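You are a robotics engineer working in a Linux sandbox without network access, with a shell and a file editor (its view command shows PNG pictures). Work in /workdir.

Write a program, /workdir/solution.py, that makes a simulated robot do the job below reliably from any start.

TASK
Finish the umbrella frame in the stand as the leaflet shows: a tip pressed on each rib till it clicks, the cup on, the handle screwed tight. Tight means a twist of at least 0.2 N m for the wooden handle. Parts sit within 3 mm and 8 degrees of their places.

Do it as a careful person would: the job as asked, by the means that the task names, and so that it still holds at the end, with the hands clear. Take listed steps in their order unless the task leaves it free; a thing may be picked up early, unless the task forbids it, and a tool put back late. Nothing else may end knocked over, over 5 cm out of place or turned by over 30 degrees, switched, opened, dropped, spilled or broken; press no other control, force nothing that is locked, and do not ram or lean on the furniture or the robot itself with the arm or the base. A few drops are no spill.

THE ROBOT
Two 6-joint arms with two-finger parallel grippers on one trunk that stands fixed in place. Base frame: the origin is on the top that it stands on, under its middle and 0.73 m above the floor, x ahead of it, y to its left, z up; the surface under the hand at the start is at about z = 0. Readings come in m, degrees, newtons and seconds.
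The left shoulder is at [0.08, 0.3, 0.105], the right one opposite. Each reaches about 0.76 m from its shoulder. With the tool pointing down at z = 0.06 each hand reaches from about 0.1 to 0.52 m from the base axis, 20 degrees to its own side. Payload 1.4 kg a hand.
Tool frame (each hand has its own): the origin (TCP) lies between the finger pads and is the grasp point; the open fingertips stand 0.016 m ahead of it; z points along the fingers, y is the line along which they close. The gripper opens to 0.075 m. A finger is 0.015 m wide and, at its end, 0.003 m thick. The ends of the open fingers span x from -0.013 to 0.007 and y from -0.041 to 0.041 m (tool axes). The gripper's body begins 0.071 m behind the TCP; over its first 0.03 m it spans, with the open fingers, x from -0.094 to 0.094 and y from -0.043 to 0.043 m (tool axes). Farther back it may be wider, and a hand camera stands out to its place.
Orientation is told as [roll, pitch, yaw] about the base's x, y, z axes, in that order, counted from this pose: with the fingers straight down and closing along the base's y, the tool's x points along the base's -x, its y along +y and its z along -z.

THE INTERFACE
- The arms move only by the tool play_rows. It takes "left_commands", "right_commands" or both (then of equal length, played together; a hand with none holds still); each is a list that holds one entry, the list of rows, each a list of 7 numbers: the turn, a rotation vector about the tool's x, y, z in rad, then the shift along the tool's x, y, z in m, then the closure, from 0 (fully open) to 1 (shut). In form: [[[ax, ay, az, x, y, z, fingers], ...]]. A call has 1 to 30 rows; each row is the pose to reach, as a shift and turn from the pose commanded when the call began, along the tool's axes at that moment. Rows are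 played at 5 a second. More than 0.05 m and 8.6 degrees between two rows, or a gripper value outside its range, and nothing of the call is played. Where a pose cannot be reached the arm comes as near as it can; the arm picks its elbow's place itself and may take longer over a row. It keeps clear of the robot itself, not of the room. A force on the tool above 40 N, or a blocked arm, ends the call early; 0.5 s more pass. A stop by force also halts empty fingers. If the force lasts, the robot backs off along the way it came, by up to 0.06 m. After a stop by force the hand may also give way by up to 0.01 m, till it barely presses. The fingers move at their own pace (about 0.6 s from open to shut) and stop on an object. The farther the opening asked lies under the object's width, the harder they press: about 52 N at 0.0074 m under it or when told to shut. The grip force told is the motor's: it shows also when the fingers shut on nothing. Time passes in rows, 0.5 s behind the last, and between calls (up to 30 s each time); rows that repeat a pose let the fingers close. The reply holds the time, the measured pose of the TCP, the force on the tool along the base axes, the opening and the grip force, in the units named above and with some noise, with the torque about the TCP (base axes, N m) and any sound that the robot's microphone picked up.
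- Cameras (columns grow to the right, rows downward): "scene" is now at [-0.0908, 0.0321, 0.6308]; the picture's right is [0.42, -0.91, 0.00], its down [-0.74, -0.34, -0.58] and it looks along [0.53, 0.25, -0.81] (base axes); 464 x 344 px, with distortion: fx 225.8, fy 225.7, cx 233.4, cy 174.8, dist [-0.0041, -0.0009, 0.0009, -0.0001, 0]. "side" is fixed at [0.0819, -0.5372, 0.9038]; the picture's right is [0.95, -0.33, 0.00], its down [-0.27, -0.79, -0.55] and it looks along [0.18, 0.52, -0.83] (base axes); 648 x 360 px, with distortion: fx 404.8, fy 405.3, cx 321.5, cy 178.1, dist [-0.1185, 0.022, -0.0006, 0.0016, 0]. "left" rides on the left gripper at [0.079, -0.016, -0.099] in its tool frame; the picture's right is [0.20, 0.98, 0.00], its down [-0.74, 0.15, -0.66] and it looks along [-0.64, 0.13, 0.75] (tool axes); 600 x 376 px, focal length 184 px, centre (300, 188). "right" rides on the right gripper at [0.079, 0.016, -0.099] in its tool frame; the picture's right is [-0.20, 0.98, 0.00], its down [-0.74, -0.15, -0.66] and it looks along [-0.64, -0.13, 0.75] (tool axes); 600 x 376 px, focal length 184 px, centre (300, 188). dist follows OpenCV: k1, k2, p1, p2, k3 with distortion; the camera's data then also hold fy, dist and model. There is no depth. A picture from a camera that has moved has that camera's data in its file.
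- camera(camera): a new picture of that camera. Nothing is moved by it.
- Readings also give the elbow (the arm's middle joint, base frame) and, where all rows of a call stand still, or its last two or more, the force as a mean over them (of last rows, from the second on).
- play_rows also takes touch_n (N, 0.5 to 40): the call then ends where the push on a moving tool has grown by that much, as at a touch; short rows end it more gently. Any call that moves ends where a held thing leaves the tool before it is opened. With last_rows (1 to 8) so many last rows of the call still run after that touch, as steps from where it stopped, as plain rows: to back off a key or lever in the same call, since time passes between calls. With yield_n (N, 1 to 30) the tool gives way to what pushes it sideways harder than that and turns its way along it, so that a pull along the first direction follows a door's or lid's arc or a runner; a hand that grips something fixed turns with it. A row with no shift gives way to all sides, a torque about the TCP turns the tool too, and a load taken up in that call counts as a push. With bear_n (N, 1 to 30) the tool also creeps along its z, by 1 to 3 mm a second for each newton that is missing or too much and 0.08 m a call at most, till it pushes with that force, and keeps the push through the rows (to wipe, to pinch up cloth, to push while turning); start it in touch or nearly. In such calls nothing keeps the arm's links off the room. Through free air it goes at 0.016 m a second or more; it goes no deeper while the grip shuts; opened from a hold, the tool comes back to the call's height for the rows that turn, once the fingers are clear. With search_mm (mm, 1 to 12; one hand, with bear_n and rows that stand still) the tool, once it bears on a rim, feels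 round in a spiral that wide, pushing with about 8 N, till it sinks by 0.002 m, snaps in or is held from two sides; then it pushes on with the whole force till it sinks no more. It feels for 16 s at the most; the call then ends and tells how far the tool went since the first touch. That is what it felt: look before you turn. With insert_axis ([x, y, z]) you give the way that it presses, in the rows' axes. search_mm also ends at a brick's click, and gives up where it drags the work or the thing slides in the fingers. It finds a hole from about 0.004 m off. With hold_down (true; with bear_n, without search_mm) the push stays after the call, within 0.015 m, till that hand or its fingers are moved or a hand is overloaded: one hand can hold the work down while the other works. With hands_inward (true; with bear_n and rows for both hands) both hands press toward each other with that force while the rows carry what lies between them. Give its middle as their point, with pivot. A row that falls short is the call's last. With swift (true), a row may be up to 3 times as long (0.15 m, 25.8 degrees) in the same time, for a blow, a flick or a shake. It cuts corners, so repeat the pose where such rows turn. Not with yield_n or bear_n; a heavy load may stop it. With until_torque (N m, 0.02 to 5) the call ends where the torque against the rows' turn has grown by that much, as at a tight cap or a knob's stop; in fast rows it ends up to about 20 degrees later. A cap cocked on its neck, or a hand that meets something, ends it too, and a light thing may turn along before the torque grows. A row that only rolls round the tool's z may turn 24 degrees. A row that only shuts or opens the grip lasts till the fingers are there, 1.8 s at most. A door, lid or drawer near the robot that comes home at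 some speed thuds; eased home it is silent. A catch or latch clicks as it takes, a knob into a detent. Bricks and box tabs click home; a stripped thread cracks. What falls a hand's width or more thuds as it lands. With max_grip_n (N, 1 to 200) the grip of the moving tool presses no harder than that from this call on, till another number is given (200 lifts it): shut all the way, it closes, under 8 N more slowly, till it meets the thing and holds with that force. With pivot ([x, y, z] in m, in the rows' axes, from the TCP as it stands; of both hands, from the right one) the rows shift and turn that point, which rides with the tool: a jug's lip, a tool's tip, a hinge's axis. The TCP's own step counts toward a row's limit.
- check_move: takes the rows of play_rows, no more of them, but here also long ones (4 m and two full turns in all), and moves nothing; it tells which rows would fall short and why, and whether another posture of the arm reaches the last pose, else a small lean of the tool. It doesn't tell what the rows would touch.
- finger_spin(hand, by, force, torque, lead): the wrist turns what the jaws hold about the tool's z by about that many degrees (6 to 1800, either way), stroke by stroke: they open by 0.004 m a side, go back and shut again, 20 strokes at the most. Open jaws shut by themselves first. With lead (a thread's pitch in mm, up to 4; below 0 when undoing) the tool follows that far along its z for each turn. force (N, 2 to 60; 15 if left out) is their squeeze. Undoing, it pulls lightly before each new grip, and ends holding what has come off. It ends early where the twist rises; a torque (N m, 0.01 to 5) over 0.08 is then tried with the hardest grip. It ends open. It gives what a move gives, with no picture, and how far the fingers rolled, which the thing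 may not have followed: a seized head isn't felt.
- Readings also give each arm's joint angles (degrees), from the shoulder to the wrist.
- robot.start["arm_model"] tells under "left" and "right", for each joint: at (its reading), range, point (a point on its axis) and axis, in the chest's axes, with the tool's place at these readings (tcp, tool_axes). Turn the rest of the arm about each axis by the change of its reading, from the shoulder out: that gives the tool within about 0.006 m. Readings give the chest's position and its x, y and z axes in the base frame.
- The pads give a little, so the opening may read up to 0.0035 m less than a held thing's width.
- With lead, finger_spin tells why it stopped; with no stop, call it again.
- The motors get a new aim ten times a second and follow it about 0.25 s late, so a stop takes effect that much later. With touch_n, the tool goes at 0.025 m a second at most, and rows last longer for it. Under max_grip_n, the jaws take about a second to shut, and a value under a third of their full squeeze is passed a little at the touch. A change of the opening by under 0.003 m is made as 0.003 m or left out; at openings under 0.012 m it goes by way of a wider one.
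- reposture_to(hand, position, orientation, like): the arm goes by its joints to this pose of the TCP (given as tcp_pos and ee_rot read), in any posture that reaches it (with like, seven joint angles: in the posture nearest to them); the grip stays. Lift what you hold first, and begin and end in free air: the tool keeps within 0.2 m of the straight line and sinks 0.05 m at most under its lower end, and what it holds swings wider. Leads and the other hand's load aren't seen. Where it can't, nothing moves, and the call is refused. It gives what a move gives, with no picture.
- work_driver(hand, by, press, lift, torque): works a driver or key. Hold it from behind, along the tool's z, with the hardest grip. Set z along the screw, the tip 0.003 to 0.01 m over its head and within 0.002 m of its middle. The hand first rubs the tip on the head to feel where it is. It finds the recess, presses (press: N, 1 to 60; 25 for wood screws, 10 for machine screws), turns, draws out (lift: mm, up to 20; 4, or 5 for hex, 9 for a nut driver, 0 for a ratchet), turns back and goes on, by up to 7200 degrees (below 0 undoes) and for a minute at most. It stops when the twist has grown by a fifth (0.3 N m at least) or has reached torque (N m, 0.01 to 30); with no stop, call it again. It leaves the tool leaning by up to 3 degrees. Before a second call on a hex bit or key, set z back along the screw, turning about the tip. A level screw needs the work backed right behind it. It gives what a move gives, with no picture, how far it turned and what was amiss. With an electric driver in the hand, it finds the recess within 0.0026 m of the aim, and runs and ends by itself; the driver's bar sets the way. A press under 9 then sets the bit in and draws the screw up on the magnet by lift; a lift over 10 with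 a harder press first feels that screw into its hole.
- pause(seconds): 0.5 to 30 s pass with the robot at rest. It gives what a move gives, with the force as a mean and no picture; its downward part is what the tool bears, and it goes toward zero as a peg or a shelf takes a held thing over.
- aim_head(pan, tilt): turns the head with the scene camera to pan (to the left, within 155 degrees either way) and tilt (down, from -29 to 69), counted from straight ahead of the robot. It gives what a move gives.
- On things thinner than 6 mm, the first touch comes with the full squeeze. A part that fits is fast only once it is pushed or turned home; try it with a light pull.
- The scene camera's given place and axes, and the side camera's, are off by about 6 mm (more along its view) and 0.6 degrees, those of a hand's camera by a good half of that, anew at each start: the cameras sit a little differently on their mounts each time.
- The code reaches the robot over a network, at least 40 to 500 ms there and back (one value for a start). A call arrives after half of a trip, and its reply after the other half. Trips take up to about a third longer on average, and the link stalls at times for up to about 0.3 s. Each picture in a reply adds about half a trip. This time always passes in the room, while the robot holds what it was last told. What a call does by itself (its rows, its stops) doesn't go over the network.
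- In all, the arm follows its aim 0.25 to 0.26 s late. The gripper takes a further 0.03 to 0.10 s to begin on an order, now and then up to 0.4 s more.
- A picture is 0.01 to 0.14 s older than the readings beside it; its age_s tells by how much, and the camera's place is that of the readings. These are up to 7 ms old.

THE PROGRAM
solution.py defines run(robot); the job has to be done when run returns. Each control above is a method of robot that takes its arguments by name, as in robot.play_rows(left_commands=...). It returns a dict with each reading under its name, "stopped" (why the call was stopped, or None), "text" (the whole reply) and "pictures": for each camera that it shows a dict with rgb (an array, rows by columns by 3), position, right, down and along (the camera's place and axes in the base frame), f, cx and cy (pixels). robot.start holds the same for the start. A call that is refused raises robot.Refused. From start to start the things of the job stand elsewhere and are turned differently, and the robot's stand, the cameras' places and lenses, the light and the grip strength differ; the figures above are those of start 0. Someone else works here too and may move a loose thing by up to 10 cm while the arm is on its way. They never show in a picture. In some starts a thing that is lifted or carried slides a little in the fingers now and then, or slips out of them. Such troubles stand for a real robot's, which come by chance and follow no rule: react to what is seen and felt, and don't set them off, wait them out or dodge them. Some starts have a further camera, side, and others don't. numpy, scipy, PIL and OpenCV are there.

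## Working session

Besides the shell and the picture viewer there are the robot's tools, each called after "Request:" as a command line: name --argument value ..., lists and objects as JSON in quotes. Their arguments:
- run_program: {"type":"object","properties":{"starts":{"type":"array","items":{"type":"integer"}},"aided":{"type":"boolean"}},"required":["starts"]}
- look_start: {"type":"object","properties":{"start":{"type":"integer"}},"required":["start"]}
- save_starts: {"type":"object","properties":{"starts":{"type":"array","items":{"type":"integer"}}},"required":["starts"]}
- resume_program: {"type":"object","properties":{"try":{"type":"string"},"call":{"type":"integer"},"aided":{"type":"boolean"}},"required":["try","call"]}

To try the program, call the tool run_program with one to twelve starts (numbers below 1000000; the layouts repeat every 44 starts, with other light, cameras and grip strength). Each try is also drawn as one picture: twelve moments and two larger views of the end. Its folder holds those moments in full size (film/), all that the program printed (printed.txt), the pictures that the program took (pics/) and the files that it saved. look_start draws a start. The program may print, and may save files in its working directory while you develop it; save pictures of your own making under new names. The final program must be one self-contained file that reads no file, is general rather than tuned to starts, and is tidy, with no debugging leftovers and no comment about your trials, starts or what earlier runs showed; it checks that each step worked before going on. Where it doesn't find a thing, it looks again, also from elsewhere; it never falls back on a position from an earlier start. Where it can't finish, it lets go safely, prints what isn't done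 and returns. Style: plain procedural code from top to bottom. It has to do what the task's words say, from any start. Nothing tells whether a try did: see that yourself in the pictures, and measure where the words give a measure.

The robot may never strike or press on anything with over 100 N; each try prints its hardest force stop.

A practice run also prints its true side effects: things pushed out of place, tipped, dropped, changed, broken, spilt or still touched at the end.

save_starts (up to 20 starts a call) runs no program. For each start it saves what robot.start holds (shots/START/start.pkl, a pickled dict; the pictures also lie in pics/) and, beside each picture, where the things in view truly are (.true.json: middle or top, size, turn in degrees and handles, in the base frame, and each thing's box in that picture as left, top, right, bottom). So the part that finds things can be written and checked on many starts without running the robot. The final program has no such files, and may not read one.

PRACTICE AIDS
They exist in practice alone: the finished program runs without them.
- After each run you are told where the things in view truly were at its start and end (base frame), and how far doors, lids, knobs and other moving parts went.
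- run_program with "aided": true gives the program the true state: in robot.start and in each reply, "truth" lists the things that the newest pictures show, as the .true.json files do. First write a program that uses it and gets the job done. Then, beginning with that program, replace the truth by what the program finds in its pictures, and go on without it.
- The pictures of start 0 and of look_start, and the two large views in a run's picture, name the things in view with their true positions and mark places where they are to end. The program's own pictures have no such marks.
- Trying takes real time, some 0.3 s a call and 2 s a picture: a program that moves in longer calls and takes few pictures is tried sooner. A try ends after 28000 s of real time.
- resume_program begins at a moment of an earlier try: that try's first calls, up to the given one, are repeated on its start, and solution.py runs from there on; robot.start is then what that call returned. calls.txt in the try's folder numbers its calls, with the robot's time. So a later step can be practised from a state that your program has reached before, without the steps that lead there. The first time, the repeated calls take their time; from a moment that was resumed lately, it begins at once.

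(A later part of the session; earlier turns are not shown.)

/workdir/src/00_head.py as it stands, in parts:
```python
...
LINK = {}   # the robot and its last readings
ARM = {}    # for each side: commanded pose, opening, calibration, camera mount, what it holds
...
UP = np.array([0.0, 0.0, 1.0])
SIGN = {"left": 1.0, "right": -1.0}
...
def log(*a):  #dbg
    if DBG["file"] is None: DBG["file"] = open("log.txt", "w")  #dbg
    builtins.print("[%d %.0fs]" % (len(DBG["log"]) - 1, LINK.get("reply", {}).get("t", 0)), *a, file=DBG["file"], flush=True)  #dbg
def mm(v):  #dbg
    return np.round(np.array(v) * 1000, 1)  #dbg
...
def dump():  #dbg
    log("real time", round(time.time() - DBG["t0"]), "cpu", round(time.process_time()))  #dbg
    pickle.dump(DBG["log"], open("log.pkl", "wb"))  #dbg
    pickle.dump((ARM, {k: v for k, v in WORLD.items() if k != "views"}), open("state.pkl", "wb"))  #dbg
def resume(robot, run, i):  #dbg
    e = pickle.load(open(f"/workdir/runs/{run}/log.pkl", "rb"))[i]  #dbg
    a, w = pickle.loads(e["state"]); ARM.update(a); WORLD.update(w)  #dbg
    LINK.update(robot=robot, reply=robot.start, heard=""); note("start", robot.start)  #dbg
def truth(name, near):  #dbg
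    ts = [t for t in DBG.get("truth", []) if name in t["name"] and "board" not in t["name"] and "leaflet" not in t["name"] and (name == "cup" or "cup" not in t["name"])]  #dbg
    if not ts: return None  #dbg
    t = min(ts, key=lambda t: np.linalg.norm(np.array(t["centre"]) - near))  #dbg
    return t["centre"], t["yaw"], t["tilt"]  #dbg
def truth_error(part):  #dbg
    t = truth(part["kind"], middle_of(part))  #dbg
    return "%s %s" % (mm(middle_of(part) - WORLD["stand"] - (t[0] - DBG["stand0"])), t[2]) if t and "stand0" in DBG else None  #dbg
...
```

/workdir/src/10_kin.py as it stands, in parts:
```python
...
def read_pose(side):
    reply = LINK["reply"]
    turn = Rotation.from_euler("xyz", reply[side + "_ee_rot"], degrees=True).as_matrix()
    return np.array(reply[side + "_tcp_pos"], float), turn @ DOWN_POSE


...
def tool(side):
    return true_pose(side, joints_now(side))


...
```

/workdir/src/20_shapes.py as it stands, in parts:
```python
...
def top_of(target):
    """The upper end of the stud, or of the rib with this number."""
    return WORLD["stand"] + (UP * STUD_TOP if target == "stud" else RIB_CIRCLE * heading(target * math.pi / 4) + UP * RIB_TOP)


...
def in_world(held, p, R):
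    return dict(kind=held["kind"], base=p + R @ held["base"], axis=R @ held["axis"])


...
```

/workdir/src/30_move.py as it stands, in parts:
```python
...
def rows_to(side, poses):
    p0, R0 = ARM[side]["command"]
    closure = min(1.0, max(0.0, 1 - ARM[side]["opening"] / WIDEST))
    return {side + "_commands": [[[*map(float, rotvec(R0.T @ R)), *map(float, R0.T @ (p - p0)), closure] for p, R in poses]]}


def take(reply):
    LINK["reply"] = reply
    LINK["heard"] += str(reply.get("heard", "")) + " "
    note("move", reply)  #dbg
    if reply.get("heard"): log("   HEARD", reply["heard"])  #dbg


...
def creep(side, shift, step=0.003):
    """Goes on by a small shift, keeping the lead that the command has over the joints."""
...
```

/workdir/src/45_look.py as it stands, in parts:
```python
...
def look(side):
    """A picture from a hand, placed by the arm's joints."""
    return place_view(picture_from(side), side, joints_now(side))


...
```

```bash
cd /workdir && W=170 dev/sm 028 3 | head -150
```

```text
[42 51s] PICK tip [365. 100. 26.] yaw 0 tilt 0 s0.78 f0.00 err [ 0.1 0.8 -0.5] 0 left m1.01 d1.01 skew 0 lean 40 open 22.6 
[48 70s] PICK tip [365. 100. 24.] yaw -151 tilt 1 s0.76 f0.47 err [ 0.9 0.4 -1.7] 0 left m1.01 d1.01 skew 0 lean 40 open 22.6 here
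[61 95s] hover left 3 0.81 yaw 312 lean 40 [54. 26. 49. 64. 94. 2.]
[89 131s] CHECK 4 left hand row 2, 3 (row 2: the arm would meet the other arm; short by 0.003 m and 1.0 degrees; no clear posture reaches the last pose from here
[143 208s] SET DOWN left 1.1 [ 235.6 -110.5 23.8]
[151 227s] PICK tip [ 236. -110. 14.] yaw 100 tilt 0 s0.70 f0.00 err [-1.9 -5.6 -0.5] 0 left m1.01 d1.01 skew 0 lean 40 open 22.6 
[157 234s] PICK tip [ 238. -110. 14.] yaw 91 tilt 0 s0.63 f0.46 err [ 0.5 -5.5 0.1] 0 left m1.01 d1.01 skew 0 lean 40 open 22.6 here
[169 253s] hover left 3 0.81 yaw 300 lean 40 [53. 26. 48. 65. 86. -9.]
[231 331s] === MOUNTED tip 3
[231 331s] PICK tip [416. 39. 24.] yaw 176 tilt 0 s0.70 f0.48 err [ 1.1 -0.7 -2.2] 0 right m1.01 d1.01 skew 0 lean 40 open 22.6 
[240 346s] PICK tip [415. 40. 26.] yaw -35 tilt 0 s0.71 f0.56 err [ 0.4 0. -0.1] 0 right m1.01 d1.01 skew 0 lean 40 open 22.6 here
[262 385s] PICK tip [414. 102. 26.] yaw 13 tilt 0 s0.71 f0.40 err [-0.1 2.1 0. ] 0 right m1.01 d1.01 skew 0 lean 40 open 22.6 
[265 388s] PICK tip [363. 40. 26.] yaw -87 tilt 0 s0.71 f0.51 err [-1.4 0.5 0. ] 0 right m1.01 d1.01 skew 0 lean 40 open 22.6 
[268 392s] PICK tip [420. 103. 26.] yaw 13 tilt 0 s0.77 f0.60 err [ 5.1 3.3 -0.4] 0 right m0.47 d0.47 skew -13 lean 40 open 22.5 
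[271 401s] SEARCH tip [0.4196 0.1029 0.0256]
[279 420s] PICK tip [411. 99. 26.] yaw 0 tilt 0 s0.65 f0.00 err [-3.7 -1. -0.5] 0 right m1.01 d1.01 skew 0 lean 40 open 22.6 
[287 439s] PICK tip [417. 103. 26.] yaw 13 tilt 0 s0.64 f0.54 err [2.8 3.4 0.4] 0 right m1.01 d1.01 skew 0 lean 40 open 22.6 here
[294 454s] hover right 2 0.9 yaw 36 lean 40 [35. 6. 76. 59. 92. 0.]
[324 494s] === MOUNTED tip 2
[324 494s] PICK tip [363. 41. 27.] yaw -42 tilt 0 s0.73 f0.40 err [-1.4 1.5 1.4] 0 right m1.01 d1.01 skew 0 lean 40 open 22.6 
[329 504s] PICK tip [362. 41. 22.] yaw 175 tilt 77 s0.62 f0.27 err [-2.8 1. -3.9] 0 right m0.88 d0.37 skew 0 lean -53 open 22.6 here
[344 528s] PICK tip [233. 81. 5.] yaw 126 tilt 87 s0.64 f0.00 err [-2.9 1. 0.2] 85 right m0.84 d0.84 skew 0 lean 82 open 22.6 
[350 535s] PICK tip [232. 84. 5.] yaw 125 tilt 86 s0.70 f0.49 err [-3. 4.7 0.3] 85 right m0.84 d0.84 skew 0 lean 82 open 22.6 here
[360 553s] hover right 4 0.8 yaw 60 lean 81 [ 8. -35. 136. 4. 41. -11.]
[392 597s] === MOUNTED tip 4
[392 597s] PICK tip [362. 41. 22.] yaw 175 tilt 77 s0.60 f0.27 err [-5.8 4. -3.9] 13 right m0.70 d0.70 skew -13 lean 52 open 24.3 
[397 611s] PICK tip [413. 42. 26.] yaw -64 tilt 0 s0.79 f0.47 err [-2.3 3.4 -0.5] 0 right m1.01 d1.01 skew 0 lean 40 open 22.6 
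[400 620s] PICK tip [380. 47. 17.] yaw 23 tilt 86 s0.59 f0.12 err [12.2 10.6 -8.7] 13 left m0.76 d0.66 skew 0 lean 92 open 22.6 
[409 638s] PICK tip [366. 35. 25.] yaw -83 tilt 0 s0.67 f0.24 err [-1.4 -1.4 -1.2] 13 right m1.01 d1.01 skew 0 lean 40 open 22.6 
[417 656s] PICK tip [369. 36. 26.] yaw -87 tilt 2 s0.64 f0.44 err [ 1.4 -1. 0.5] 13 right m1.01 d1.01 skew 0 lean 40 open 22.6 here
[425 672s] hover right 1 1.01 yaw 36 lean 40 [29. 14. 66. 62. 89. -5.]
[437 690s] hover right 1 0.99 yaw 348 lean 59 [ 46. 15. 73. 57. 144. 34.]
[470 736s] === MOUNTED tip 1
[470 736s] PICK tip [419. 38. 26.] yaw 175 tilt 0 s0.72 f0.57 err [ 3.2 0.3 -0.4] 0 right m0.90 d0.90 skew 0 lean 40 open 22.6 
[475 747s] PICK tip [440. 53. 21.] yaw -147 tilt 69 s0.58 f0.27 err [25. 15.9 -4.8] 0 right m0.88 d0.31 skew 0 lean -44 open 22.6 
[478 751s] SEARCH tip [0.4405 0.0534 0.0212]
[486 769s] PICK tip [414. 38. 26.] yaw 0 tilt 0 s0.68 f0.00 err [-1.7 0.4 -0.5] 0 right m0.97 d0.97 skew 0 lean 40 open 22.6 
[494 787s] PICK tip [416. 41. 24.] yaw 26 tilt 0 s0.72 f0.53 err [ 0.3 3.2 -1.5] 0 right m0.64 d0.64 skew 0 lean 40 open 19.6 here
[509 812s] hover right 0 1.2 yaw 24 lean 41 [24. 12. 69. 60. 93. 1.]
[543 856s] === MOUNTED tip 0
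[543 856s] PICK tip [435. 141. 5.] yaw 144 tilt 87 s0.48 f0.00 err [-0.7 -0.4 0.2] 85 right m0.21 d0.21 skew 0 lean 82 open 17.6 
[551 871s] PICK tip [433. 144. 8.] yaw 147 tilt 66 s0.65 f0.30 err [-2.1 2.6 3.3] 85 right m0.32 d0.32 skew 0 lean 73 open 20.5 here
[577 916s] PICK tip [433. 144. 8.] yaw 147 tilt 66 s0.65 f0.30 err [-14.1 -8.4 3.3] 86 right m0.10 d0.10 skew 0 lean 73 open 20.5 
[580 918s] PICK tip [444. 159. 6.] yaw 127 tilt 86 s0.80 f0.41 err [-3.6 6.6 0.6] 86 right m0.13 d0.10 skew 13 lean 97 open 18.3 here
[598 949s] PICK tip [554. -93. 5.] yaw 144 tilt 87 s0.42 f0.00 err [-4.9 3. 0.2] 85 right m0.38 d0.21 skew 0 lean -52 open 22.6 
[602 958s] PICK tip [444. 159. 6.] yaw 127 tilt 86 s0.78 f0.41 err [-11.6 1.6 0.6] 85 right m0.06 d0.04 skew -13 lean 97 open 17.9 
[605 965s] PICK tip [453. 165. 6.] yaw 123 tilt 86 s0.81 f0.41 err [-2.5 7.4 0.5] 85 left m0.12 d0.12 skew -13 lean 64 open 24.5 
[614 986s] PICK tip [453. 158. 4.] yaw 122 tilt 86 s0.79 f0.31 err [-2.7 0.3 -1.1] 85 left m0.12 d0.12 skew -13 lean 64 open 21.5 here
[623 1000s] hover left 6 0.8 yaw 324 lean 65 [ 66. 33. 56. 30. 124. -2.]
[643 1030s] NOT CAUGHT
[671 1072s] NOT CAUGHT
[692 1101s] NOT CAUGHT
[748 1178s] NOT CAUGHT
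[769 1208s] NOT CAUGHT
[790 1238s] NOT CAUGHT
[818 1280s] NOT CAUGHT
[820 1284s] hover left 6 0.78 yaw 312 lean 59 [ 60. 32. 51. 38. 104. -1.]
[835 1302s] NOT CAUGHT
[860 1337s] NOT CAUGHT
[904 1403s] NOT CAUGHT
[923 1428s] NOT CAUGHT
[925 1432s] SET DOWN left 1.11 [209.1 125.1 20. ]
[931 1447s] PICK tip [202. 118. 6.] yaw 66 tilt 89 s0.70 f0.00 err [-6.5 1.5 0.6] 85 left m0.95 d0.95 skew 0 lean 65 open 22.6 
[932 1447s] CHECK 28 left hand row 27, 28 (row 27: joint 6 at its end; short by 0.003 m and 136.0 degrees; another posture of the arm reaches the last pose)
[936 1452s] CHECK 28 left hand row 27, 28 (row 27: joint 6 at its end; short by 0.004 m and 136.0 degrees; another posture of the arm reaches the last pose)
[937 1452s] CHECK 28 left hand row 27, 28 (row 27: joint 6 at its end; short by 0.003 m and 135.0 degrees; another posture of the arm reaches the last pose)
[938 1452s] CHECK 28 left hand row 27, 28 (row 27: joint 6 at its end; short by 0.003 m and 137.0 degrees; another posture of the arm reaches the last pose)
[944 1460s] PICK tip [204. 117. 4.] yaw 67 tilt 86 s0.73 f0.48 err [-4.4 0.8 -0.9] 85 left m1.03 d1.03 skew 0 lean 72 open 22.6 here
[954 1478s] hover left 6 0.79 yaw 324 lean 72 [ 63. 24. 75. 11. 116. 7.]
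[971 1502s] NOT CAUGHT
[1024 1582s] === MOUNTED tip 6
[1024 1582s] PICK tip [559. -97. 5.] yaw -23 tilt 87 s0.69 f0.46 err [ 0.3 -0.9 0.1] 85 right m0.45 d0.00 skew 77 lean 115 open 39.1 
[1029 1592s] NO WAY right [ 21.5998 53.7329 42.9225 61.673 82.0587 -29.1278]
[1029 1592s] NO WAY right [ 21.5998 53.7329 42.9225 61.673 82.0587 -29.1278]
[1029 1592s] NO WAY right [ 21.5998 53.7329 42.9225 61.673 82.0587 -29.1278]
[1029 1592s] NO WAY right [ 21.5998 53.7329 42.9225 61.673 82.0587 -29.1278]
[1029 1592s] PICK tip [559. -97. 5.] yaw -23 tilt 87 s0.69 f0.46 err [ 0.3 -0.9 0.1] 85 right m0.31 d0.00 skew 0 lean 122 open 22.6 
[1032 1601s] PICK tip [560. -96. 6.] yaw -23 tilt 86 s0.73 f0.38 err [1. 0.8 1.2] 85 right m0.31 d0.00 skew 0 lean 121 open 22.6 here
[1050 1632s] SET DOWN right 1.18 [199.4 -31.2 16.5]
[1057 1650s] PICK tip [200. -35. 6.] yaw 90 tilt 89 s0.70 f0.00 err [-8.2 -4.8 0.6] 85 right m1.10 d1.10 skew 0 lean 85 open 22.6 
[1063 1655s] PICK tip [205. -31. 5.] yaw 89 tilt 86 s0.75 f0.35 err [-3.4 -0.1 0.1] 85 right m1.06 d1.06 skew 0 lean 82 open 22.6 here
[1071 1667s] hover right 5 0.8 yaw 0 lean 82 [ 48. -37. 138. 3. 140. 9.]
[1101 1707s] === MOUNTED tip 5
[1101 1707s] PICK tip [ 369. -207. 18.] yaw 126 tilt 87 s0.39 f0.00 err [-9.7 5. 12.6] 85 right m0.31 d0.00 skew 0 lean -92 open 22.6 
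[1108 1717s] SEARCH tip None
[1115 1731s] SEARCH tip None
[1117 1735s] SEARCH tip None
[1119 1739s] SEARCH tip None
[1121 1743s] SEARCH tip None
[1123 1747s] SEARCH tip None
[1125 1751s] SEARCH tip None
[1127 1755s] SEARCH tip None
[1129 1759s] SEARCH tip None
[1131 1763s] SEARCH tip None
[1133 1768s] SEARCH tip None
[1135 1772s] SEARCH tip None
[1137 1776s] SEARCH tip None
```

```bash
cd /workdir && W=190 dev/lg 028 3 'refine|  part |locate|board' | awk '{n=substr($1,2)+0} n>=42 && n<=262' | sed -e 's/  */ /g' | cut -c1-170
```

```text
[42 51s] PICK tip [365. 100. 26.] yaw 0 tilt 0 score 0.78 fit 0.00 err [ 0.1 0.8 -0.5] 0 left merit 1.01 direct 1.01 skew 0 lean 40 open 22.6 
[48 70s] PICK tip [365. 100. 24.] yaw -151 tilt 1 score 0.76 fit 0.47 err [ 0.9 0.4 -1.7] 0 left merit 1.01 direct 1.01 skew 0 lean 40 open 22.6 here
[50 79s] settle [ 0.1 -1. 0.1] [ 0.6 0.9 1. -1. 1.2 1.1]
[51 82s] settle [ 0.1 -0.5 0.5] [ 0.7 1. 1. -1.2 1.3 0.8]
[52 84s] come down False [-0.7 -0.5 -0.5] [-0.8, -0.3, 1.9]
[53 84s] between tip [369. 99. 25.] yaw -130 tilt 1 score 0.76 fit 0.47 err [ 4.2 -0.8 -1.1] 0 [0.43] miss [ 3.8 0.7 -1.9]
[56 88s] settle [-0.3 0.3 0.4] [ 0.7 1.2 0.9 -1.1 1.3 0.8]
[57 90s] come down False [-0.7 0.4 -0.6] [-0.2, 0.2, 2.7]
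[58 90s] between tip [368. 99. 25.] yaw -122 tilt 1 score 0.76 fit 0.47 err [ 3.2 -0.9 -1.1] 0 [0.42] miss [0.2 0.5 0.6]
[61 95s] hover left 3 0.81 yaw 312 lean 40 [54. 26. 49. 64. 94. 2.]
[64 100s] watch right [0.76, 0.66, 0.66] 27
[68 104s] held [-3.4 1.2 12.1] [0.0061 0.0692 0.9976] [0.27 0.45] in tool [2. 0.4 2.1] 37 | true [-0.7 0.6 0.5] 2
[69 107s] settle [-0.1 1.1 2.3] [ 0.7 -1.1 1. -1.3 1.2 0.9]
[70 110s] settle [-0.3 0.1 0.9] [ 0.6 -1. 0.7 -1. 1. 0.9]
[72 110s] held [-0.9 -0.7 5.2] [0.0391 0.023 0.999 ] [0.22 0.44] in tool [1.5 0.4 2.2] 38 | true [0.2 0.1 0.6] 4
[73 113s] settle [ 0.2 -0.7 -3.1] [ 0.6 -1.5 0.8 -1.1 1.1 1.1]
[74 115s] settle [ 0.1 -1.1 -2.7] [ 0.6 -1.6 0.7 -0.9 1.2 1. ]
[75 118s] settle [ 0.5 -0.1 -1.6] [ 0.6 -1.7 0.9 -1.1 1. 0.9]
[76 120s] settle [-0.2 -0.5 -1.5] [ 0.6 -1.8 0.9 -1.1 1.1 1. ]
[78 120s] held [ 0.4 -0.2 2.4] [-0.125 0.0017 0.9922] [0.27 0.32] in tool [ 2.9 -0.9 1.3] 33 | true [-0.7 1.2 0.8] 6
[80 124s] settle [ 0. 0.1 -1.2] [ 0.5 -2.4 1.9 -1.9 0.7 0.8]
[82 124s] held [ 0.2 -0.2 3.4] [0.0157 0.0239 0.9996] [0.32 0.3 ] in tool [ 2.3 -0.4 0.9] 32 | true [-1. 0.5 0.9] 10
[85 129s] bear 4 [ -0.7 -1.1 182.8] [-2.79, 3.63, -1.58] 0.0098 | true [-1.7 0.6 0.3] 9
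[87 129s] held [ 0.2 -0.8 -1.6] [0.0554 0.0104 0.9984] [0.3 0.32] in tool [1.1 0.8 1. ] 34 | true [-0.5 0.7 0.9] 9
[88 131s] bear 9 [ -2. -0. 180.1] [0.77, -1.36, 8.68] 0.0098 | true [-2.4 0.6 0.6] 9
[89 131s] CHECK 4 left hand would fall short: row 2, 3 (row 2: the arm would meet the other arm; short by 0.003 m and 1.0 degrees; no clear posture reaches the last pose 
[92 136s] bear 14 [ -2.7 0.7 179. ] [1.32, -1.38, 15.72] 0.0098 | true [-3.1 1.3 -0.5] 8
[94 138s] bear 19 [ -3.9 1.8 176.2] [0.56, -0.72, 18.53] 0.0098 | true [-4.3 1.4 -2.3] 8
[96 140s] bear 25 [ -3.5 3. 169.9] [0.21, -0.89, 24.34] 0.0098 | true [-3.8 2.4 -8.7] 8
[98 142s] STOP stopped in row 4 (left hand): the arm was blocked; the commanded pose is now the measured one []
[98 142s] bear 32 [ -1.4 0.4 177.8] [-0.05, -0.6, 31.25] 0.0098 | true [-2. 0.2 0.3] 7
[104 145s] watch right [0.66, 0.66, 0.66] 18
[109 150s] held [-2.8 2.7 6.6] [ 0.1862 -0.0552 0.981 ] [0.29 0.51] in tool [-0.5 1.2 3.3] 40 | true [0.3 0.4 0.9] 6
[112 156s] settle [ 1. 0.3 -1.8] [ 0.8 -2.1 1.3 -1.5 1.2 0.7]
[113 158s] settle [-0.2 0. -1.2] [ 0.7 -2.2 1.4 -1.6 1.2 0.9]
[115 158s] held [-1.3 0.5 2.5] [-0.0265 0.0394 0.9989] [0.24 0.49] in tool [1.2 0.9 2.2] 37 | true [1. 0.4 1. ] 4
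[116 161s] settle [-1.4 0.7 8.5] [ 0.5 -0.8 0.6 -0.8 1. 1. ]
[117 164s] settle [-0.4 0.9 5.9] [ 0.6 -0.8 1.1 -1.1 1. 0.8]
[118 166s] settle [0.1 1. 2.4] [ 0.7 -0.8 0.9 -1.1 0.9 0.9]
[119 169s] settle [-1.3 0.1 -1.6] [ 0.5 -1.2 1.1 -1.5 1.1 0.9]
[121 169s] held [-0.7 0.1 2.3] [-0.0907 -0.0196 0.9957] [0.29 0.28] in tool [ 1.6 -0.4 1.9] 34 | true [-0.3 0.2 0.8] 5
[123 173s] settle [ 1.3 4.6 -9.3] [ 0.8 -1.5 0.2 -1.8 0.6 1.2]
[124 176s] settle [-0.3 -3.3 -3.2] [ 0.4 -1.6 0.2 -0.8 0.6 0.8]
[125 178s] settle [ 0.4 -1.8 0.5] [ 0.5 -1.7 0.8 -1.1 0.9 0.9]
[126 181s] settle [-0.1 -1.2 -0.7] [ 0.5 -1.8 0.8 -1.1 0.9 1. ]
[128 181s] held [-0.5 -1.2 3. ] [ 0.0974 -0.0284 0.9948] [0.23 0.32] in tool [0.5 0.4 3.1] 39 | true [ 0.4 -0.1 0.5] 5
[130 185s] settle [ 0.1 -0.9 -1.3] [ 0.6 -2.1 1.3 -1.6 1. 0.7]
[131 187s] settle [ 0.5 -0.6 -0.1] [ 0.6 -1.9 1. -1.2 1.2 1. ]
[132 190s] settle [ 0.5 0.3 -1. ] [ 0.6 -1.9 0.8 -1.2 1. 1. ]
[133 192s] settle [-1.4 -0.3 -0.1] [ 0.4 -1.6 0.4 -0.9 1. 0.8]
[135 192s] held [-1.4 -0.8 4.2] [-0.0214 0.0568 0.9982] [0.19 0.36] in tool [1. 0.6 2.4] 36 | true [-0.1 0.4 0.7] 3
[136 196s] settle [-0.1 0.2 10.9] [ 0.6 -0.6 0.7 -0.5 1.3 0.8]
[137 198s] settle [-1.2 1.3 5.5] [ 0.4 -0.7 1. -1.1 0.9 0.8]
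[138 200s] settle [-1.1 1.1 3.7] [ 0.5 -0.6 1.1 -1.3 1. 0.7]
[139 203s] settle [ 0.3 -0.4 -4.1] [ 0.5 -1. 0.4 -0.8 0.9 0.8]
[141 203s] held [ 0.4 -0.4 -0.2] [-0.0505 0.0144 0.9986] [0.33 0.32] in tool [1.8 0.1 2. ] 33 | true [-0.7 0.2 0.2] 5
[142 206s] settle [ 0.4 0.6 -0.3] [ 0.5 -0.9 0.6 -0.9 0.8 0.8]
[143 208s] settle [ 0.1 0.3 -0.3] [ 0.6 -1. 0.9 -1.2 1. 0.8]
[143 208s] SET DOWN left 1.1 [ 235.6 -110.5 23.8]
[151 227s] PICK tip [ 236. -110. 14.] yaw 100 tilt 0 score 0.70 fit 0.00 err [-1.9 -5.6 -0.5] 0 left merit 1.01 direct 1.01 skew 0 lean 40 open 22.6 
[157 234s] PICK tip [ 238. -110. 14.] yaw 91 tilt 0 score 0.63 fit 0.46 err [ 0.5 -5.5 0.1] 0 left merit 1.01 direct 1.01 skew 0 lean 40 open 22.6 here
[159 240s] settle [ 0.7 -0.2 1.6] [ 0.6 1.4 0.7 -0.8 0.8 0.9]
[160 242s] come down False [-0.3 -0.4 -0.8] [1.6, 0.6, 1.6]
[161 242s] between tip [ 238. -115. 14.] yaw 80 tilt 0 score 0.63 fit 0.46 err [ 0.3 -10.2 0.4] 0 [0.53] miss [ 3.9 1. -2. ]
[164 247s] settle [-0.3 0.2 -0.7] [ 0.6 1.2 0.8 -1.1 0.9 0.8]
[165 248s] come down False [-0.2 -0.4 0.3] [0.6, -0.6, 2.9]
[166 248s] between tip [ 238. -115. 15.] yaw 75 tilt 0 score 0.63 fit 0.46 err [ 0.3 -10.2 0.6] 0 [0.53] miss [-0.3 -0.3 0.2]
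[169 253s] hover left 3 0.81 yaw 300 lean 40 [53. 26. 48. 65. 86. -9.]
[172 258s] watch right [0.8, 0.69, 0.67] 32
[176 261s] held [-2.8 6. 13.6] [ 0.1001 -0.0829 0.9915] [0.37 0.25] in tool [2.2 1.2 1.8] 47 | true [ 1.2 -0.7 1. ] 1
[178 266s] settle [ 0.4 -0.9 -2.8] [ 0.5 -2. 1.7 -1.9 0.8 0.9]
[179 268s] settle [ 0.4 -0.9 -1.8] [ 0.6 -2. 1.5 -1.7 0.9 0.7]
[180 271s] settle [-0.4 -0.5 -1.7] [ 0.4 -1.9 1.1 -1.4 0.6 0.7]
[181 273s] settle [ 0.1 -0.2 -0.6] [ 0.5 -1.8 1. -1.2 0.8 1. ]
[183 273s] held [ 0. -0. 3.2] [-0.0413 0.0414 0.9983] [0.34 0.35] in tool [3.3 0.9 0.9] 44 | true [ 1.1 -0. 0.7] 7
[186 278s] bear 4 [ -0.4 0.6 182.3] [-1.25, 1.35, 0.34] 0.0098 | true [ 0.6 -0.3 -0.2] 8
[188 278s] held [ 0.1 0.2 -1.9] [-0.1269 0.135 0.9827] [0.37 0.27] in tool [ 4.2 0.6 -0.8] 37 | true [0. 0.4 0.4] 8
[189 280s] bear 9 [ -0.6 0.3 181.2] [0.74, -1.86, 7.15] 0.0098 | true [-0.5 0.6 0.4] 8
[191 282s] bear 14 [ -2.8 0.9 177.6] [0.21, -0.34, 14.53] 0.0098 | true [-2.7 2.1 -2.1] 8
[193 283s] bear 19 [ -3.9 2.1 173.5] [0.32, -0.79, 18.9] 0.0098 | true [-3.7 2.3 -5.2] 9
[195 286s] STOP stopped in row 5 (left hand): the arm was blocked; the commanded pose is now the measured one []
[195 286s] bear 25 [ -0.1 -0.7 178.9] [1.17, -2.29, 24.45] 0.0098 | true [-0.2 -0.2 0.2] 8
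[197 290s] STOP stopped in row 14 (left hand): the arm was blocked; the commanded pose is now the measured one []
[197 290s] bear 32 [ -0.3 -0.4 175.1] [1.49, -2.4, 28.67] 0.0091 | true [-1.2 -0. -2.6] 8
[200 291s] held [ 0.3 -0.1 -6.2] [-0.0617 0.1239 0.9904] [0.33 0.25] in tool [ 2.8 2. -2.4] 40 | true [0.1 1. 1.2] 7
[203 293s] held [-2.5 3.4 1. ] [ 0.0427 -0.0106 0.999 ] [0.38 0.22] in tool [ 1.5 3.1 -1.6] 46 | true [ 0.7 -0.3 1.5] 3
[205 297s] settle [ 0.3 0.7 -0.2] [ 0.7 -1.8 1. -1.4 1.3 1.1]
[206 300s] settle [-0.1 0.7 0.8] [ 0.5 -1.7 1.2 -1.6 0.8 1. ]
[207 302s] settle [-0.2 -0.7 0.5] [ 0.5 -1.6 0.9 -1.1 0.9 1. ]
[208 304s] settle [0. 0.5 1. ] [ 0.6 -1.5 1. -1.3 1. 1.1]
[210 304s] held [-1.2 -1.4 4.2] [-0.0093 0.0163 0.9998] [0.38 0.32] in tool [ 1.6 1. -0.7] 45 | true [1.2 0.2 1.7] 6
[211 308s] settle [-1.2 0.9 6. ] [ 0.4 -0.6 0.5 -0.8 0.7 0.8]
[212 310s] settle [-0.9 1. 1.1] [ 0.4 -0.7 0.5 -1. 0.7 1. ]
[213 313s] settle [ 0.1 -0.7 1.7] [ 0.5 -1. 0.9 -1. 0.9 0.9]
[214 315s] settle [-0.2 0.1 -0. ] [ 0.6 -1. 0.9 -1.2 1.2 0.9]
[216 315s] held [-0.2 -0. 4.4] [-0.0316 0.0376 0.9988] [0.35 0.33] in tool [ 1.9 0.8 -1.7] 42 | true [ 1. -0.1 0.9] 4
[219 320s] bear 4 [ -1. -0.4 182.9] [-0.42, 0.82, 1.02] 0.0091 | true [-1.1 -0.4 0.4] 5
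[221 320s] held [ 0.3 -0.2 -1.6] [-0.1169 0.1246 0.9853] [0.42 0.18] in tool [ 3.1 1.7 -3. ] 36 | true [-0.7 0.9 0.7] 5
[222 322s] bear 9 [ -0.3 0.2 179.2] [0.26, -0.48, 5.71] 0.0091 | true [-0.9 1. 0.6] 4
[224 323s] bear 14 [ -0.5 1.9 175.3] [0.68, -0.88, 14.53] 0.0091 | true [-1. 2.7 -1.4] 5
[226 325s] HEARD snap
[226 325s] bear 19 [ -2.5 2.3 166.8] [0.71, -1.19, 18.1] 0.0091 | true [-2.9 2.9 -4.8] 4
[231 331s] sits right tip 3 [0.1 0.1 0.4] [0.32] | true [0.4 0.6 0.9] 1
[231 331s] === MOUNTED tip 3
[231 331s] PICK tip [416. 39. 24.] yaw 176 tilt 0 score 0.70 fit 0.48 err [ 1.1 -0.7 -2.2] 0 right merit 1.01 direct 1.01 skew 0 lean 40 open 22.6 
[240 346s] PICK tip [415. 40. 26.] yaw -35 tilt 0 score 0.71 fit 0.56 err [ 0.4 0. -0.1] 0 right merit 1.01 direct 1.01 skew 0 lean 40 open 22.6 here
[242 354s] settle [ 0.1 0.1 -2.1] [ 0.6 1.1 1. -1.1 0.9 0.7]
[243 357s] settle [ 0. -0.7 -3.9] [ 0.7 1. 0.5 -0.5 1.1 1.3]
[244 359s] settle [-0.2 -0.7 -2.7] [ 0.7 0.8 0.9 -1.1 1.2 0.8]
[245 361s] come down False [0.2 0.1 4.7] [1.0, -0.5, 1.1]
[246 361s] between tip [421. 37. 27.] yaw -5 tilt 0 score 0.71 fit 0.56 err [ 6.1 -0.9 0.9] 12 [0.3] miss [ 2. 3.1 -6.3]
[249 366s] settle [-0.7 0.1 -1.2] [ 0.6 0.9 0.6 -0.8 0.9 0.8]
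[250 368s] come down False [-0.4 2. 5.7] [0.8, -0.6, 1.4]
[251 368s] between tip [417. 38. 27.] yaw -8 tilt 0 score 0.71 fit 0.56 err [2.9 0.1 1.3] 12 [0.28] miss [-5.6 1. -2.3]
[254 372s] settle [ 0.5 0.4 -3.4] [ 0.7 0.5 0.6 -0.4 1.1 1. ]
[255 375s] settle [-0.8 -1. -2.7] [ 0.7 0.5 0.7 -0.9 1.2 0.8]
[256 378s] settle [-0.5 -0.2 -0.5] [ 0.7 0.8 0.2 -0.5 1.1 0.8]
[257 379s] come down False [0.5 1.8 8.6] [0.8, 0.1, 1.4]
[258 379s] between tip [418. 38. 27.] yaw -47 tilt 0 score 0.71 fit 0.56 err [3.5 0. 1.2] 12 [0.28] miss [-5.5 1.9 -6.8]
[262 385s] PICK tip [414. 102. 26.] yaw 13 tilt 0 score 0.71 fit 0.40 err [-0.1 2.1 0. ] 0 right merit 1.01 direct 1.01 skew 0 lean 40 open 22.6 
```

```bash
cd /workdir && grep -l "search_mm\|bear_n" dev/*.py runs/*/calls.txt 2>/dev/null | head -20; ls dev; cat dev/w4.py | head -60
```

```text
W.pkl
a.png
b.png
body.py
build.py
cal.pkl
cal1.py
caldata.pkl
colours.pkl
common.py
core0.py
data
devlib.py
e1.py
e2.py
e3.py
e4.py
e5.py
fing.py
fit0.py
fit1.py
fit2.py
fit3.py
fits.pkl
geo.py
kin.py
lags.pkl
lg
lib.py
o.txt
o1.txt
o2.txt
prep.py
pv.py
sheet.py
sm
src_v1
t1.py
t10.py
t11.py
t2.py
t3.py
t4.py
t5.py
t6.py
t7.py
t8.py
t9.py
truths.py
u1.py
u10.py
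u11.py
u12.py
u2.py
u3.py
u4.py
u5.py
u6.py
u7.py
u8.py
u9.py
v1.py
v2.py
v3.py
v4.py
v5.py
v6.py
v7.py
v8.py
vis.py
w1.py
w2.py
w3.py
w4.py
w5.py
x1.py
x2.py
x3.py
x4.py
x5.py
x6.py
x7.py
exec(open('/workdir/dev/lib.py').read())
import re as _re
np.set_printoptions(precision=2,suppress=True,linewidth=200,floatmode='fixed',sign=' ')
rows=[]
for run in sys.argv[1:]:
  for d in sorted(glob.glob(f'/workdir/runs/{run}_*')):
    L=runlog(os.path.basename(d)); groups=[]
    for l in open(d+'/log.txt'):
        m=_re.match(r'\[(\d+) .*settle',l)
        if not m: continue
        i=int(m.group(1)); e=L[i]; restore(e); LINK['reply']=e
        a0,_=pickle.loads(L[i-1]['state'])
        side=[s for s in SIGN if norm(a0[s]['command'][0]-ARM[s]['command'][0])>1e-9 or norm(np.array(L[i-1].get(s+'_tcp_pos',e[s+'_tcp_pos']))-e[s+'_tcp_pos'])>0.0004]
        if len(side)!=1: continue
        side=side[0]; q=joints_now(side); lag=np.degrees(commanded(side)-q)
        sh,el,wr,cr,_,tcp,R=chain(side,q); u=rz(-SIGN[side]*q[0])[:,0]
        g=cr+R@[0,0,0.07]
        lev=[(el-sh)@u,(wr-sh)@u,(g-sh)@u,(wr-el)@u,(g-el)@u,(g-wr)@u]
        if groups and groups[-1][0]==side and i-groups[-1][1]<4: groups[-1][1]=i; groups[-1][3].append(lag)
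        else: groups.append([side,i,lev,[lag],ARM[side]['held'] and ARM[side]['held']['kind']])
    for side,i,lev,lags,held in groups:
        rows.append((os.path.basename(d),side,i,np.array(lev),np.median(lags,0),len(lags),held))
pickle.dump(rows,open('/workdir/dev/lags.pkl','wb'))
if len(rows)<30:
  for r in rows: print(*r)
print(len(rows))
```

```bash
cd /workdir && for s in 6 3 4 5; do echo == $s; grep -E "hover|  held|snap|MOUNTED|NOT CAUGHT|bear (9|14|19|25|32)" runs/028_start$s/log.txt | sed -e 's/  */ /g' | awk '/hover/{print; h=1; next} /held/{if(h){print; h=0}; last=$0; next} /bear 9/{print} /snap/{s=1; next} /bear/{if(s){print "SNAP " $0; s=0}} /NOT CAUGHT/{print}' | cut -c1-150; done
```

```text
== 6
[67 111s] hover left 1 0.82 yaw 324 lean 40 [37. 24. 52. 66. 90. 2.]
[74 121s] held [-1.8 -1.1 15.7] [-0.0287 0.0238 0.9993] [0.47 0.66] in tool [0.7 0.4 3.5] 37 | true [-0.7 0.7 1.2] 2
[86 140s] bear 9 [ -1.2 -1.3 179.3] [0.15, 0.32, 6.12] 0.0097 | true [-1.9 -1. 0.8] 2
SNAP [88 142s] bear 14 [ -1.9 1. 171.6] [1.26, -1.06, 13.4] 0.0097 | true [-2.4 1.1 -1. ] 3
[113 180s] hover left 2 0.81 yaw 324 lean 82 [ 40. -18. 130. -12. 93. 2.]
[120 189s] held [-3.9 0.8 14.6] [-0.0097 0.0218 0.9997] [0.59 0.76] in tool [-1.1 0.9 9.9] 81 | true [0. 0.1 1. ] 2
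[138 223s] bear 9 [ -0.4 1.2 179.2] [1.92, -1.23, 7.02] 0.0097 | true [-0.4 1.1 0.7] 3
SNAP [142 230s] bear 19 [ -1.9 2.6 170.9] [0.8, -0.33, 18.65] 0.0097 | true [ 0.1 2.5 -1.6] 6
[162 262s] hover left 3 0.81 yaw 312 lean 82 [ 42. -23. 133. -9. 84. -0.]
[167 268s] held [-0.8 -1.2 15.1] [-0.0848 -0.0384 0.9957] [0.38 0.38] in tool [-1.6 -0.3 11.5] 80 | true [0.7 0.7 1.6] 5
[188 304s] NOT CAUGHT
[205 330s] bear 9 [ 0.1 0.7 179.2] [1.91, -1.49, 8.54] 0.0097 | true [1.6 0.9 1.7] 3
SNAP [209 338s] bear 19 [ -0.5 1.6 172.5] [0.77, -0.82, 17.91] 0.0097 | true [1.1 1.7 0. ] 6
[249 408s] hover left 4 0.81 yaw 312 lean 40 [50. 12. 69. 61. 92. 3.]
[256 419s] held [-2.3 -0.6 14.3] [-0.0047 0.0314 0.9995] [0.56 0.46] in tool [1.5 0.4 4. ] 38 | true [0.7 1.8 0.8] 1
[265 431s] bear 9 [ -0.8 -0. 179.6] [0.95, -1.19, 7.51] 0.0097 | true [-1.5 1.7 1.1] 3
SNAP [267 433s] bear 14 [ -1.4 2. 172. ] [1.02, -1.37, 12.96] 0.0097 | true [-2. 3.5 -0.5] 4
[291 476s] hover left 0 1.31 yaw 288 lean 51 [ 35. 19. 67. 46. 69. -33.]
[297 480s] hover left 0 1.29 yaw 300 lean 51 [ 38. 17. 70. 42. 81. -23.]
[301 480s] hover left 7 1.21 yaw 324 lean 51 [ 51. 26. 58. 49. 110. 0.]
[308 496s] held [1. 0.5 9.2] [-0.1267 -0.1928 0.973 ] [0.55 0.52] in tool [-3.4 -1.4 12.4] 52 | true [-0.3 -0.5 1.4] 13
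[321 518s] bear 9 [ 0.8 1.9 178.3] [-0.1, -0.56, 6.77] 0.0097 | true [ 0.3 1.7 -0.2] 2
SNAP [323 520s] bear 14 [ -0.5 3.3 170.2] [1.47, -1.87, 13.55] 0.0097 | true [-0.9 3. -2.3] 2
[353 575s] hover left 5 1.03 yaw 312 lean 40 [52. 23. 53. 65. 92. 4.]
[360 586s] held [-2.8 -0.4 13.1] [ 0.0417 -0.0023 0.9991] [0.48 0.57] in tool [1. 0.5 6.6] 41 | true [0.4 1.1 1.6] 2
[397 652s] hover left 5 1.03 yaw 312 lean 39 [53. 25. 50. 68. 94. 4.]
[406 665s] held [-0. -0.9 11.9] [-0.0655 0.0161 0.9977] [0.49 0.5 ] in tool [ 1.5 -0.4 5.5] 36 | true [-0.4 0.9 1.4] 1
[430 707s] bear 9 [ 0.5 0.9 179.1] [1.69, -2.2, 6.24] 0.0097 | true [0.2 1.8 0.6] 1
SNAP [432 709s] bear 14 [ -0.2 2.8 171. ] [1.34, -1.96, 12.58] 0.0097 | true [-0.4 3.5 -1.5] 1
== 3
[61 95s] hover left 3 0.81 yaw 312 lean 40 [54. 26. 49. 64. 94. 2.]
[68 104s] held [-3.4 1.2 12.1] [0.0061 0.0692 0.9976] [0.27 0.45] in tool [2. 0.4 2.1] 37 | true [-0.7 0.6 0.5] 2
[88 131s] bear 9 [ -2. -0. 180.1] [0.77, -1.36, 8.68] 0.0098 | true [-2.4 0.6 0.6] 9
[169 253s] hover left 3 0.81 yaw 300 lean 40 [53. 26. 48. 65. 86. -9.]
[176 261s] held [-2.8 6. 13.6] [ 0.1001 -0.0829 0.9915] [0.37 0.25] in tool [2.2 1.2 1.8] 47 | true [ 1.2 -0.7 1. ] 1
[189 280s] bear 9 [ -0.6 0.3 181.2] [0.74, -1.86, 7.15] 0.0098 | true [-0.5 0.6 0.4] 8
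[222 322s] bear 9 [ -0.3 0.2 179.2] [0.26, -0.48, 5.71] 0.0091 | true [-0.9 1. 0.6] 4
SNAP [226 325s] bear 19 [ -2.5 2.3 166.8] [0.71, -1.19, 18.1] 0.0091 | true [-2.9 2.9 -4.8] 4
[294 454s] hover right 2 0.9 yaw 36 lean 40 [35. 6. 76. 59. 92. 0.]
[301 464s] held [-3.3 -3.1 14.4] [ 0.0301 -0.0406 0.9987] [0.26 0.28] in tool [ 1.6 -0.5 0.7] 40 | true [0.1 0.4 0.9] 1
[317 487s] bear 9 [ -0.4 0.5 179.5] [1.16, 0.48, 5.94] 0.0098 | true [-0.1 0.9 1. ] 2
SNAP [319 489s] bear 14 [ -2.4 -0.5 172. ] [1.74, 0.66, 11.56] 0.0098 | true [-1.8 0.1 -0.5] 2
[360 553s] hover right 4 0.8 yaw 60 lean 81 [ 8. -35. 136. 4. 41. -11.]
[367 566s] held [ 0.4 -0.3 13.2] [ 0.0305 -0.0889 0.9956] [0.46 0.62] in tool [ 0.7 0.7 13.1] 78 | true [-0.2 -0.5 1.6] 7
[383 588s] bear 9 [ -0.2 -0.3 177.1] [2.06, 0.75, 8.03] 0.0096 | true [-0.2 -0.2 -1.5] 5
SNAP [387 592s] bear 19 [ -2.8 -1.1 163. ] [-0.48, -0.39, 18.02] 0.0096 | true [-1.6 0. -8.6] 3
[425 672s] hover right 1 1.01 yaw 36 lean 40 [29. 14. 66. 62. 89. -5.]
[432 682s] held [-5.1 -3.3 16.4] [0.2733 0.0176 0.9618] [0.4 0.49] in tool [ 1.3 -0.8 4.9] 53 | true [1.1 0.4 0.4] 11
[437 690s] hover right 1 0.99 yaw 348 lean 59 [ 46. 15. 73. 57. 144. 34.]
[446 706s] held [ 3. 3.4 13.1] [-0.2738 0.0534 0.9603] [0.36 0.34] in tool [ 3. -0.1 2.9] 42 | true [-0.3 -0.5 1.1] 12
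[463 729s] bear 9 [ -0.2 0.2 178.9] [0.54, -1.0, 5.47] 0.0098 | true [ 1. -0.4 0.4] 2
SNAP [465 730s] bear 14 [ -2. 0.8 171.8] [1.96, 0.33, 11.07] 0.0098 | true [-0.7 0.3 -0.7] 2
[509 812s] hover right 0 1.2 yaw 24 lean 41 [24. 12. 69. 60. 93. 1.]
[516 824s] held [-0.5 -1. 15.9] [-0.1346 -0.0542 0.9894] [0.51 0.23] in tool [3.8 0.1 1. ] 32 | true [-0.3 0.3 1.3] 0
[532 846s] bear 9 [ -0.5 0.3 179.5] [0.84, 0.23, 6.55] 0.0098 | true [-0.1 -0.1 1. ] 6
SNAP [538 850s] bear 25 [ -5.5 -1.3 164.6] [1.61, 0.66, 23.85] 0.0098 | true [-3.7 -0.4 -6.9] 3
[623 1000s] hover left 6 0.8 yaw 324 lean 65 [ 66. 33. 56. 30. 124. -2.]
[631 1013s] held [ 2.7 -0.4 7.8] [-0.077 -0.1212 0.9896] [0.41 0.45] in tool [-3.8 -1.2 15.3] 64 | true [-0.3 -1. 1.1] 7
[643 1030s] NOT CAUGHT
[671 1072s] NOT CAUGHT
[692 1101s] NOT CAUGHT
[714 1132s] bear 9 [ -2.8 0.5 179.2] [1.13, -1.76, 7.5] 0.0096 | true [-2.9 -0.2 -0.4] 8
[748 1178s] NOT CAUGHT
[769 1208s] NOT CAUGHT
[790 1238s] NOT CAUGHT
[818 1280s] NOT CAUGHT
[820 1284s] hover left 6 0.78 yaw 312 lean 59 [ 60. 32. 51. 38. 104. -1.]
[825 1287s] held [1.2 0.6 8. ] [ 0.0148 -0.016 0.9998] [0.29 0.58] in tool [-5.5 -0.8 14.5] 59 | true [-0.6 -0.6 1.5] 2
[835 1302s] NOT CAUGHT
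[860 1337s] NOT CAUGHT
[904 1403s] NOT CAUGHT
[923 1428s] NOT CAUGHT
[954 1478s] hover left 6 0.79 yaw 324 lean 72 [ 63. 24. 75. 11. 116. 7.]
[961 1489s] held [-7. 0.9 13. ] [0.0549 0.1996 0.9783] [0.33 0.51] in tool [2.9 0.6 5.6] 67 | true [0.7 0.6 1.2] 11
[971 1502s] NOT CAUGHT
[1015 1570s] bear 9 [ -1.7 -0.1 177.8] [0.66, -1.66, 6.46] 0.0096 | true [-0.7 0.6 -0.8] 3
SNAP [1019 1576s] bear 19 [ -1.4 1. 172.3] [-0.27, 0.42, 17.22] 0.0096 | true [-0.4 0.8 -0.2] 4
[1071 1667s] hover right 5 0.8 yaw 0 lean 82 [ 48. -37. 138. 3. 140. 9.]
[1078 1680s] held [ 1.4 0.9 13.4] [0.0556 0.0378 0.9977] [0.49 0.35] in tool [ 0.6 0.9 12. ] 85 | true [ 0.7 -0. 1.9] 2
[1088 1693s] bear 9 [ -0.1 -1. 177.5] [2.67, 1.08, 6.84] 0.0096 | true [ 1.4 -0.6 -2. ] 6
SNAP [1096 1702s] bear 32 [ -5.4 -2.9 167.1] None 0.0096 | true [-2.7 -2.3 -4.4] 11
== 4
[61 88s] hover left 3 0.78 yaw 312 lean 28 [51. 10. 65. 74. 89. 6.]
[68 98s] held [ 1.2 2.2 14.8] [-0.0603 0.0469 0.9971] [0.43 0.47] in tool [1.1 0.2 3.4] 23 | true [-1. 0.3 1.3] 1
[105 150s] bear 9 [ 0.1 0.2 181.7] [-0.81, 0.09, 4.79] 0.0098 | true [ 0. -0.1 1.2] 5
SNAP [111 154s] bear 25 [ -4.3 3.3 168.5] [-0.27, -0.15, 20.94] 0.0098 | true [-4.1 2.6 -3.1] 4
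== 5
[67 119s] hover left 7 1.22 yaw 324 lean 40 [41. 10. 71. 59. 93. 5.]
[74 131s] held [-3. 1.5 14. ] [0.031 0.063 0.9975] [0.26 0.49] in tool [1.7 0.9 1.6] 39 | true [-0.1 0.9 0.5] 4
[85 148s] bear 9 [ -0.7 0.1 181.4] [1.77, -1.24, 6.0] 0.01 | true [-1.2 0.8 0.9] 3
SNAP [89 152s] bear 19 [ -3.1 3.4 168.5] [0.84, -0.7, 18.55] 0.01 | true [-3.2 3.8 -3.1] 3
```

```bash
cd /workdir && cat dev/x7.py | head -40; cat dev/build.py; sed -n 80,90p runs/028_start3/calls.txt | cut -c1-200
```

```text
NAMES={'tip':'red rib tip','cup':'silver tip cup','handle':'wooden handle','stand':'frame stand'}
def tr(kind):
    return [(mm(np.array(t["centre"]) - DBG["stand0"]).tolist(), t["yaw"], t["tilt"]) for t in DBG["truth"] if t["name"] == NAMES[kind]]
def top_grip(lean):
    axis = tool_axes(0, lean)[2]
    return dict(kind="handle", axis=axis, base=PAD_POINT * 0.5 - axis * 0.048)
def stroke_range(side, lean):
    room, held = obstacles("stud"), top_grip(lean)
    out = yaw_of(WORLD["stand"] - arm_base(side))
    good = [a for a in range(-100, 101, 5) if comfort(side, joints_for(side, *over(held, "stud", out + a * DEG, 0.197)), 0.055, room) > 0.15]
    return good
def run(robot):
  try:
    resume(robot, "026_start4", 54)
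    side = "right"; SHAPES["handle"]["seat"] = 0.194
    lean = 35 * DEG; held = top_grip(lean); g = stroke_range(side, lean); out = yaw_of(WORLD["stand"] - arm_base(side))
    hi = out + g[-1] * DEG
    def arc(a, b): return [joints_for(side, *over(held, "stud", y, 0.195)) for y in np.linspace(a, b, 2 + int(abs(a - b) / (3 * DEG)))]
    for force in (12, 16, 20, 25, 32, 40, 200):
        w = grip(side, 0.0, max_grip_n=force)
        for j in range(3):
            a, b = hi - j * 15 * DEG, hi - (j + 1) * 15 * DEG
            pts = led(side, arc(a, b))[1::2]
            play(side, through(side, pts + pts[-1:] * 2))
            r = LINK["reply"]
            log("grip", force, w, r[side + "_grasp_force"], mm(in_world(held, *tool(side))["base"] - WORLD["stand"]), round((yaw_of(tool(side)[1][:, 2]) - b) / DEG, 1), r[side + "_wrist_force"], r[side + "_moment"], np.degrees(commanded(side) - joints_now(side)).round(1), tr("handle")[0][1:], tr("stand")[0][:2])
        play(side, through(side, [joints_now(side)] * 2))
        grip(side, 0.055)
        pts = led(side, arc(b, hi))[1::2]
        play(side, through(side, pts + pts[-1:]))
    look(side); log(tr("handle"))
  except Exception:
    import traceback; log(traceback.format_exc())
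  finally:
    dump()
import sys,glob
# usage: build.py final | build.py dev [extra files...]
src=sorted(glob.glob('/workdir/src/*.py'))
def text(mode,extra=()):
    t=''.join(open(f).read() for f in src)
    if mode=='final':
        t=''.join(l for l in t.splitlines(True) if not l.rstrip().endswith('#dbg'))
    for f in extra: t+='\n\n'+open(f).read()
    return t
if __name__=='__main__':
    t=text(sys.argv[1],sys.argv[2:]); compile(t,'solution.py','exec')
    open('/workdir/solution.py','w').write(t); print(len(t.splitlines()),'lines')
80 124.4 s play_rows
81 124.5 s camera
82 124.8 s camera
83 126.3 s play_rows
84 127.6 s play_rows
85 129.0 s play_rows
86 129.1 s camera
87 129.4 s camera
88 131.2 s play_rows
89 131.3 s check_move
90 131.4 s check_move
```

```bash
cd /workdir && cat > dev/y1.py <<'E'
def raw(side, poses, **o):
    r = LINK["robot"].play_rows(**rows_to(side, poses), **o); take(r)
    part = in_world(ARM[side]["held"], *tool(side))
    log("RAW", o, r["stopped"], "\n", r["text"][:900], "\n   base", mm(part["base"] - top_of(TARGET)), truth_error(part))
    for each in SIGN: ARM[each].update(command=read_pose(each), adrift=True)
TARGET = 3
def run(robot):
  try:
    resume(robot, "028_start3", 82)
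    side = "left"
    p, R = tool(side)
    creep(side, -UP * 0.002)
    down = [*map(float, -ARM[side]["command"][1][2])]
    raw(side, [ARM[side]["command"]] * 10, bear_n=20, search_mm=3, insert_axis=down)
    look("right"); look("left")
    part = in_world(ARM[side]["held"], *tool(side)); log(truth_error(part), truth("tip", top_of(3)))
  except Exception:
    import traceback; log(traceback.format_exc())
  finally:
    dump()
E
python3 dev/build.py dev dev/y1.py
```

```text
2005 lines
```

Request:
resume_program --try "028_start3" --call 82 --aided true

```text
start 3: the program ran to its end; ended at 146 s after 4 calls; force stops 0; side effects: tip2 is still touched; picture: runs/029_start3/film.png
truly, at the start (base frame, m): silver tip cup middle [0.272, -0.12, 0.008], turned -99.0 degrees; red rib tip middle [0.433, 0.142, 0.005], turned -36.0 degrees; red rib tip middle [0.233, 0.08, 0.005], turned -54.0 degrees; red rib tip middle [0.362, 0.1, 0.026], turned -90.0 degrees; red rib tip middle [0.362, 0.04, 0.026], turned -90.0 degrees; red rib tip middle [0.412, 0.1, 0.026], turned -90.0 degrees; red rib tip middle [0.412, 0.04, 0.026], turned -90.0 degrees; red rib tip middle [0.376, -0.211, 0.005], turned 130.0 degrees; red rib tip middle [0.556, -0.096, 0.005], turned 157.0 degrees; wooden handle middle [0.456, -0.288, 0.015], turned -50.0 degrees; handle board middle [0.372, -0.333, 0.012], turned -100.0 degrees; frame stand middle [0.387, -0.13, 0.105], turned -90.0 degrees; tipping leaflet middle [0.616, -0.39, 0.133], turned -86.0 degrees; tip board middle [0.387, 0.07, 0.01], turned -90.0 degrees
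truly, at the end (base frame, m): silver tip cup middle [0.272, -0.12, 0.008], turned -99.0 degrees; red rib tip middle [0.433, 0.142, 0.005], turned -24.0 degrees; red rib tip middle [0.233, 0.08, 0.005], turned -54.0 degrees; red rib tip middle [0.346, -0.088, 0.191], turned -137.0 degrees; red rib tip middle [0.362, 0.04, 0.026], turned -90.0 degrees; red rib tip middle [0.412, 0.1, 0.026], turned -90.0 degrees; red rib tip middle [0.412, 0.04, 0.026], turned -90.0 degrees; red rib tip middle [0.376, -0.211, 0.005], turned 130.0 degrees; red rib tip middle [0.556, -0.096, 0.005], turned 157.0 degrees; wooden handle middle [0.456, -0.288, 0.015], turned -50.0 degrees; frame stand middle [0.387, -0.13, 0.105], turned -90.0 degrees; handle board middle [0.372, -0.333, 0.012], turned -100.0 degrees; tip board middle [0.387, 0.07, 0.01], turned -90.0 degrees; tipping leaflet middle [0.616, -0.39, 0.133], turned -86.0 degrees
```

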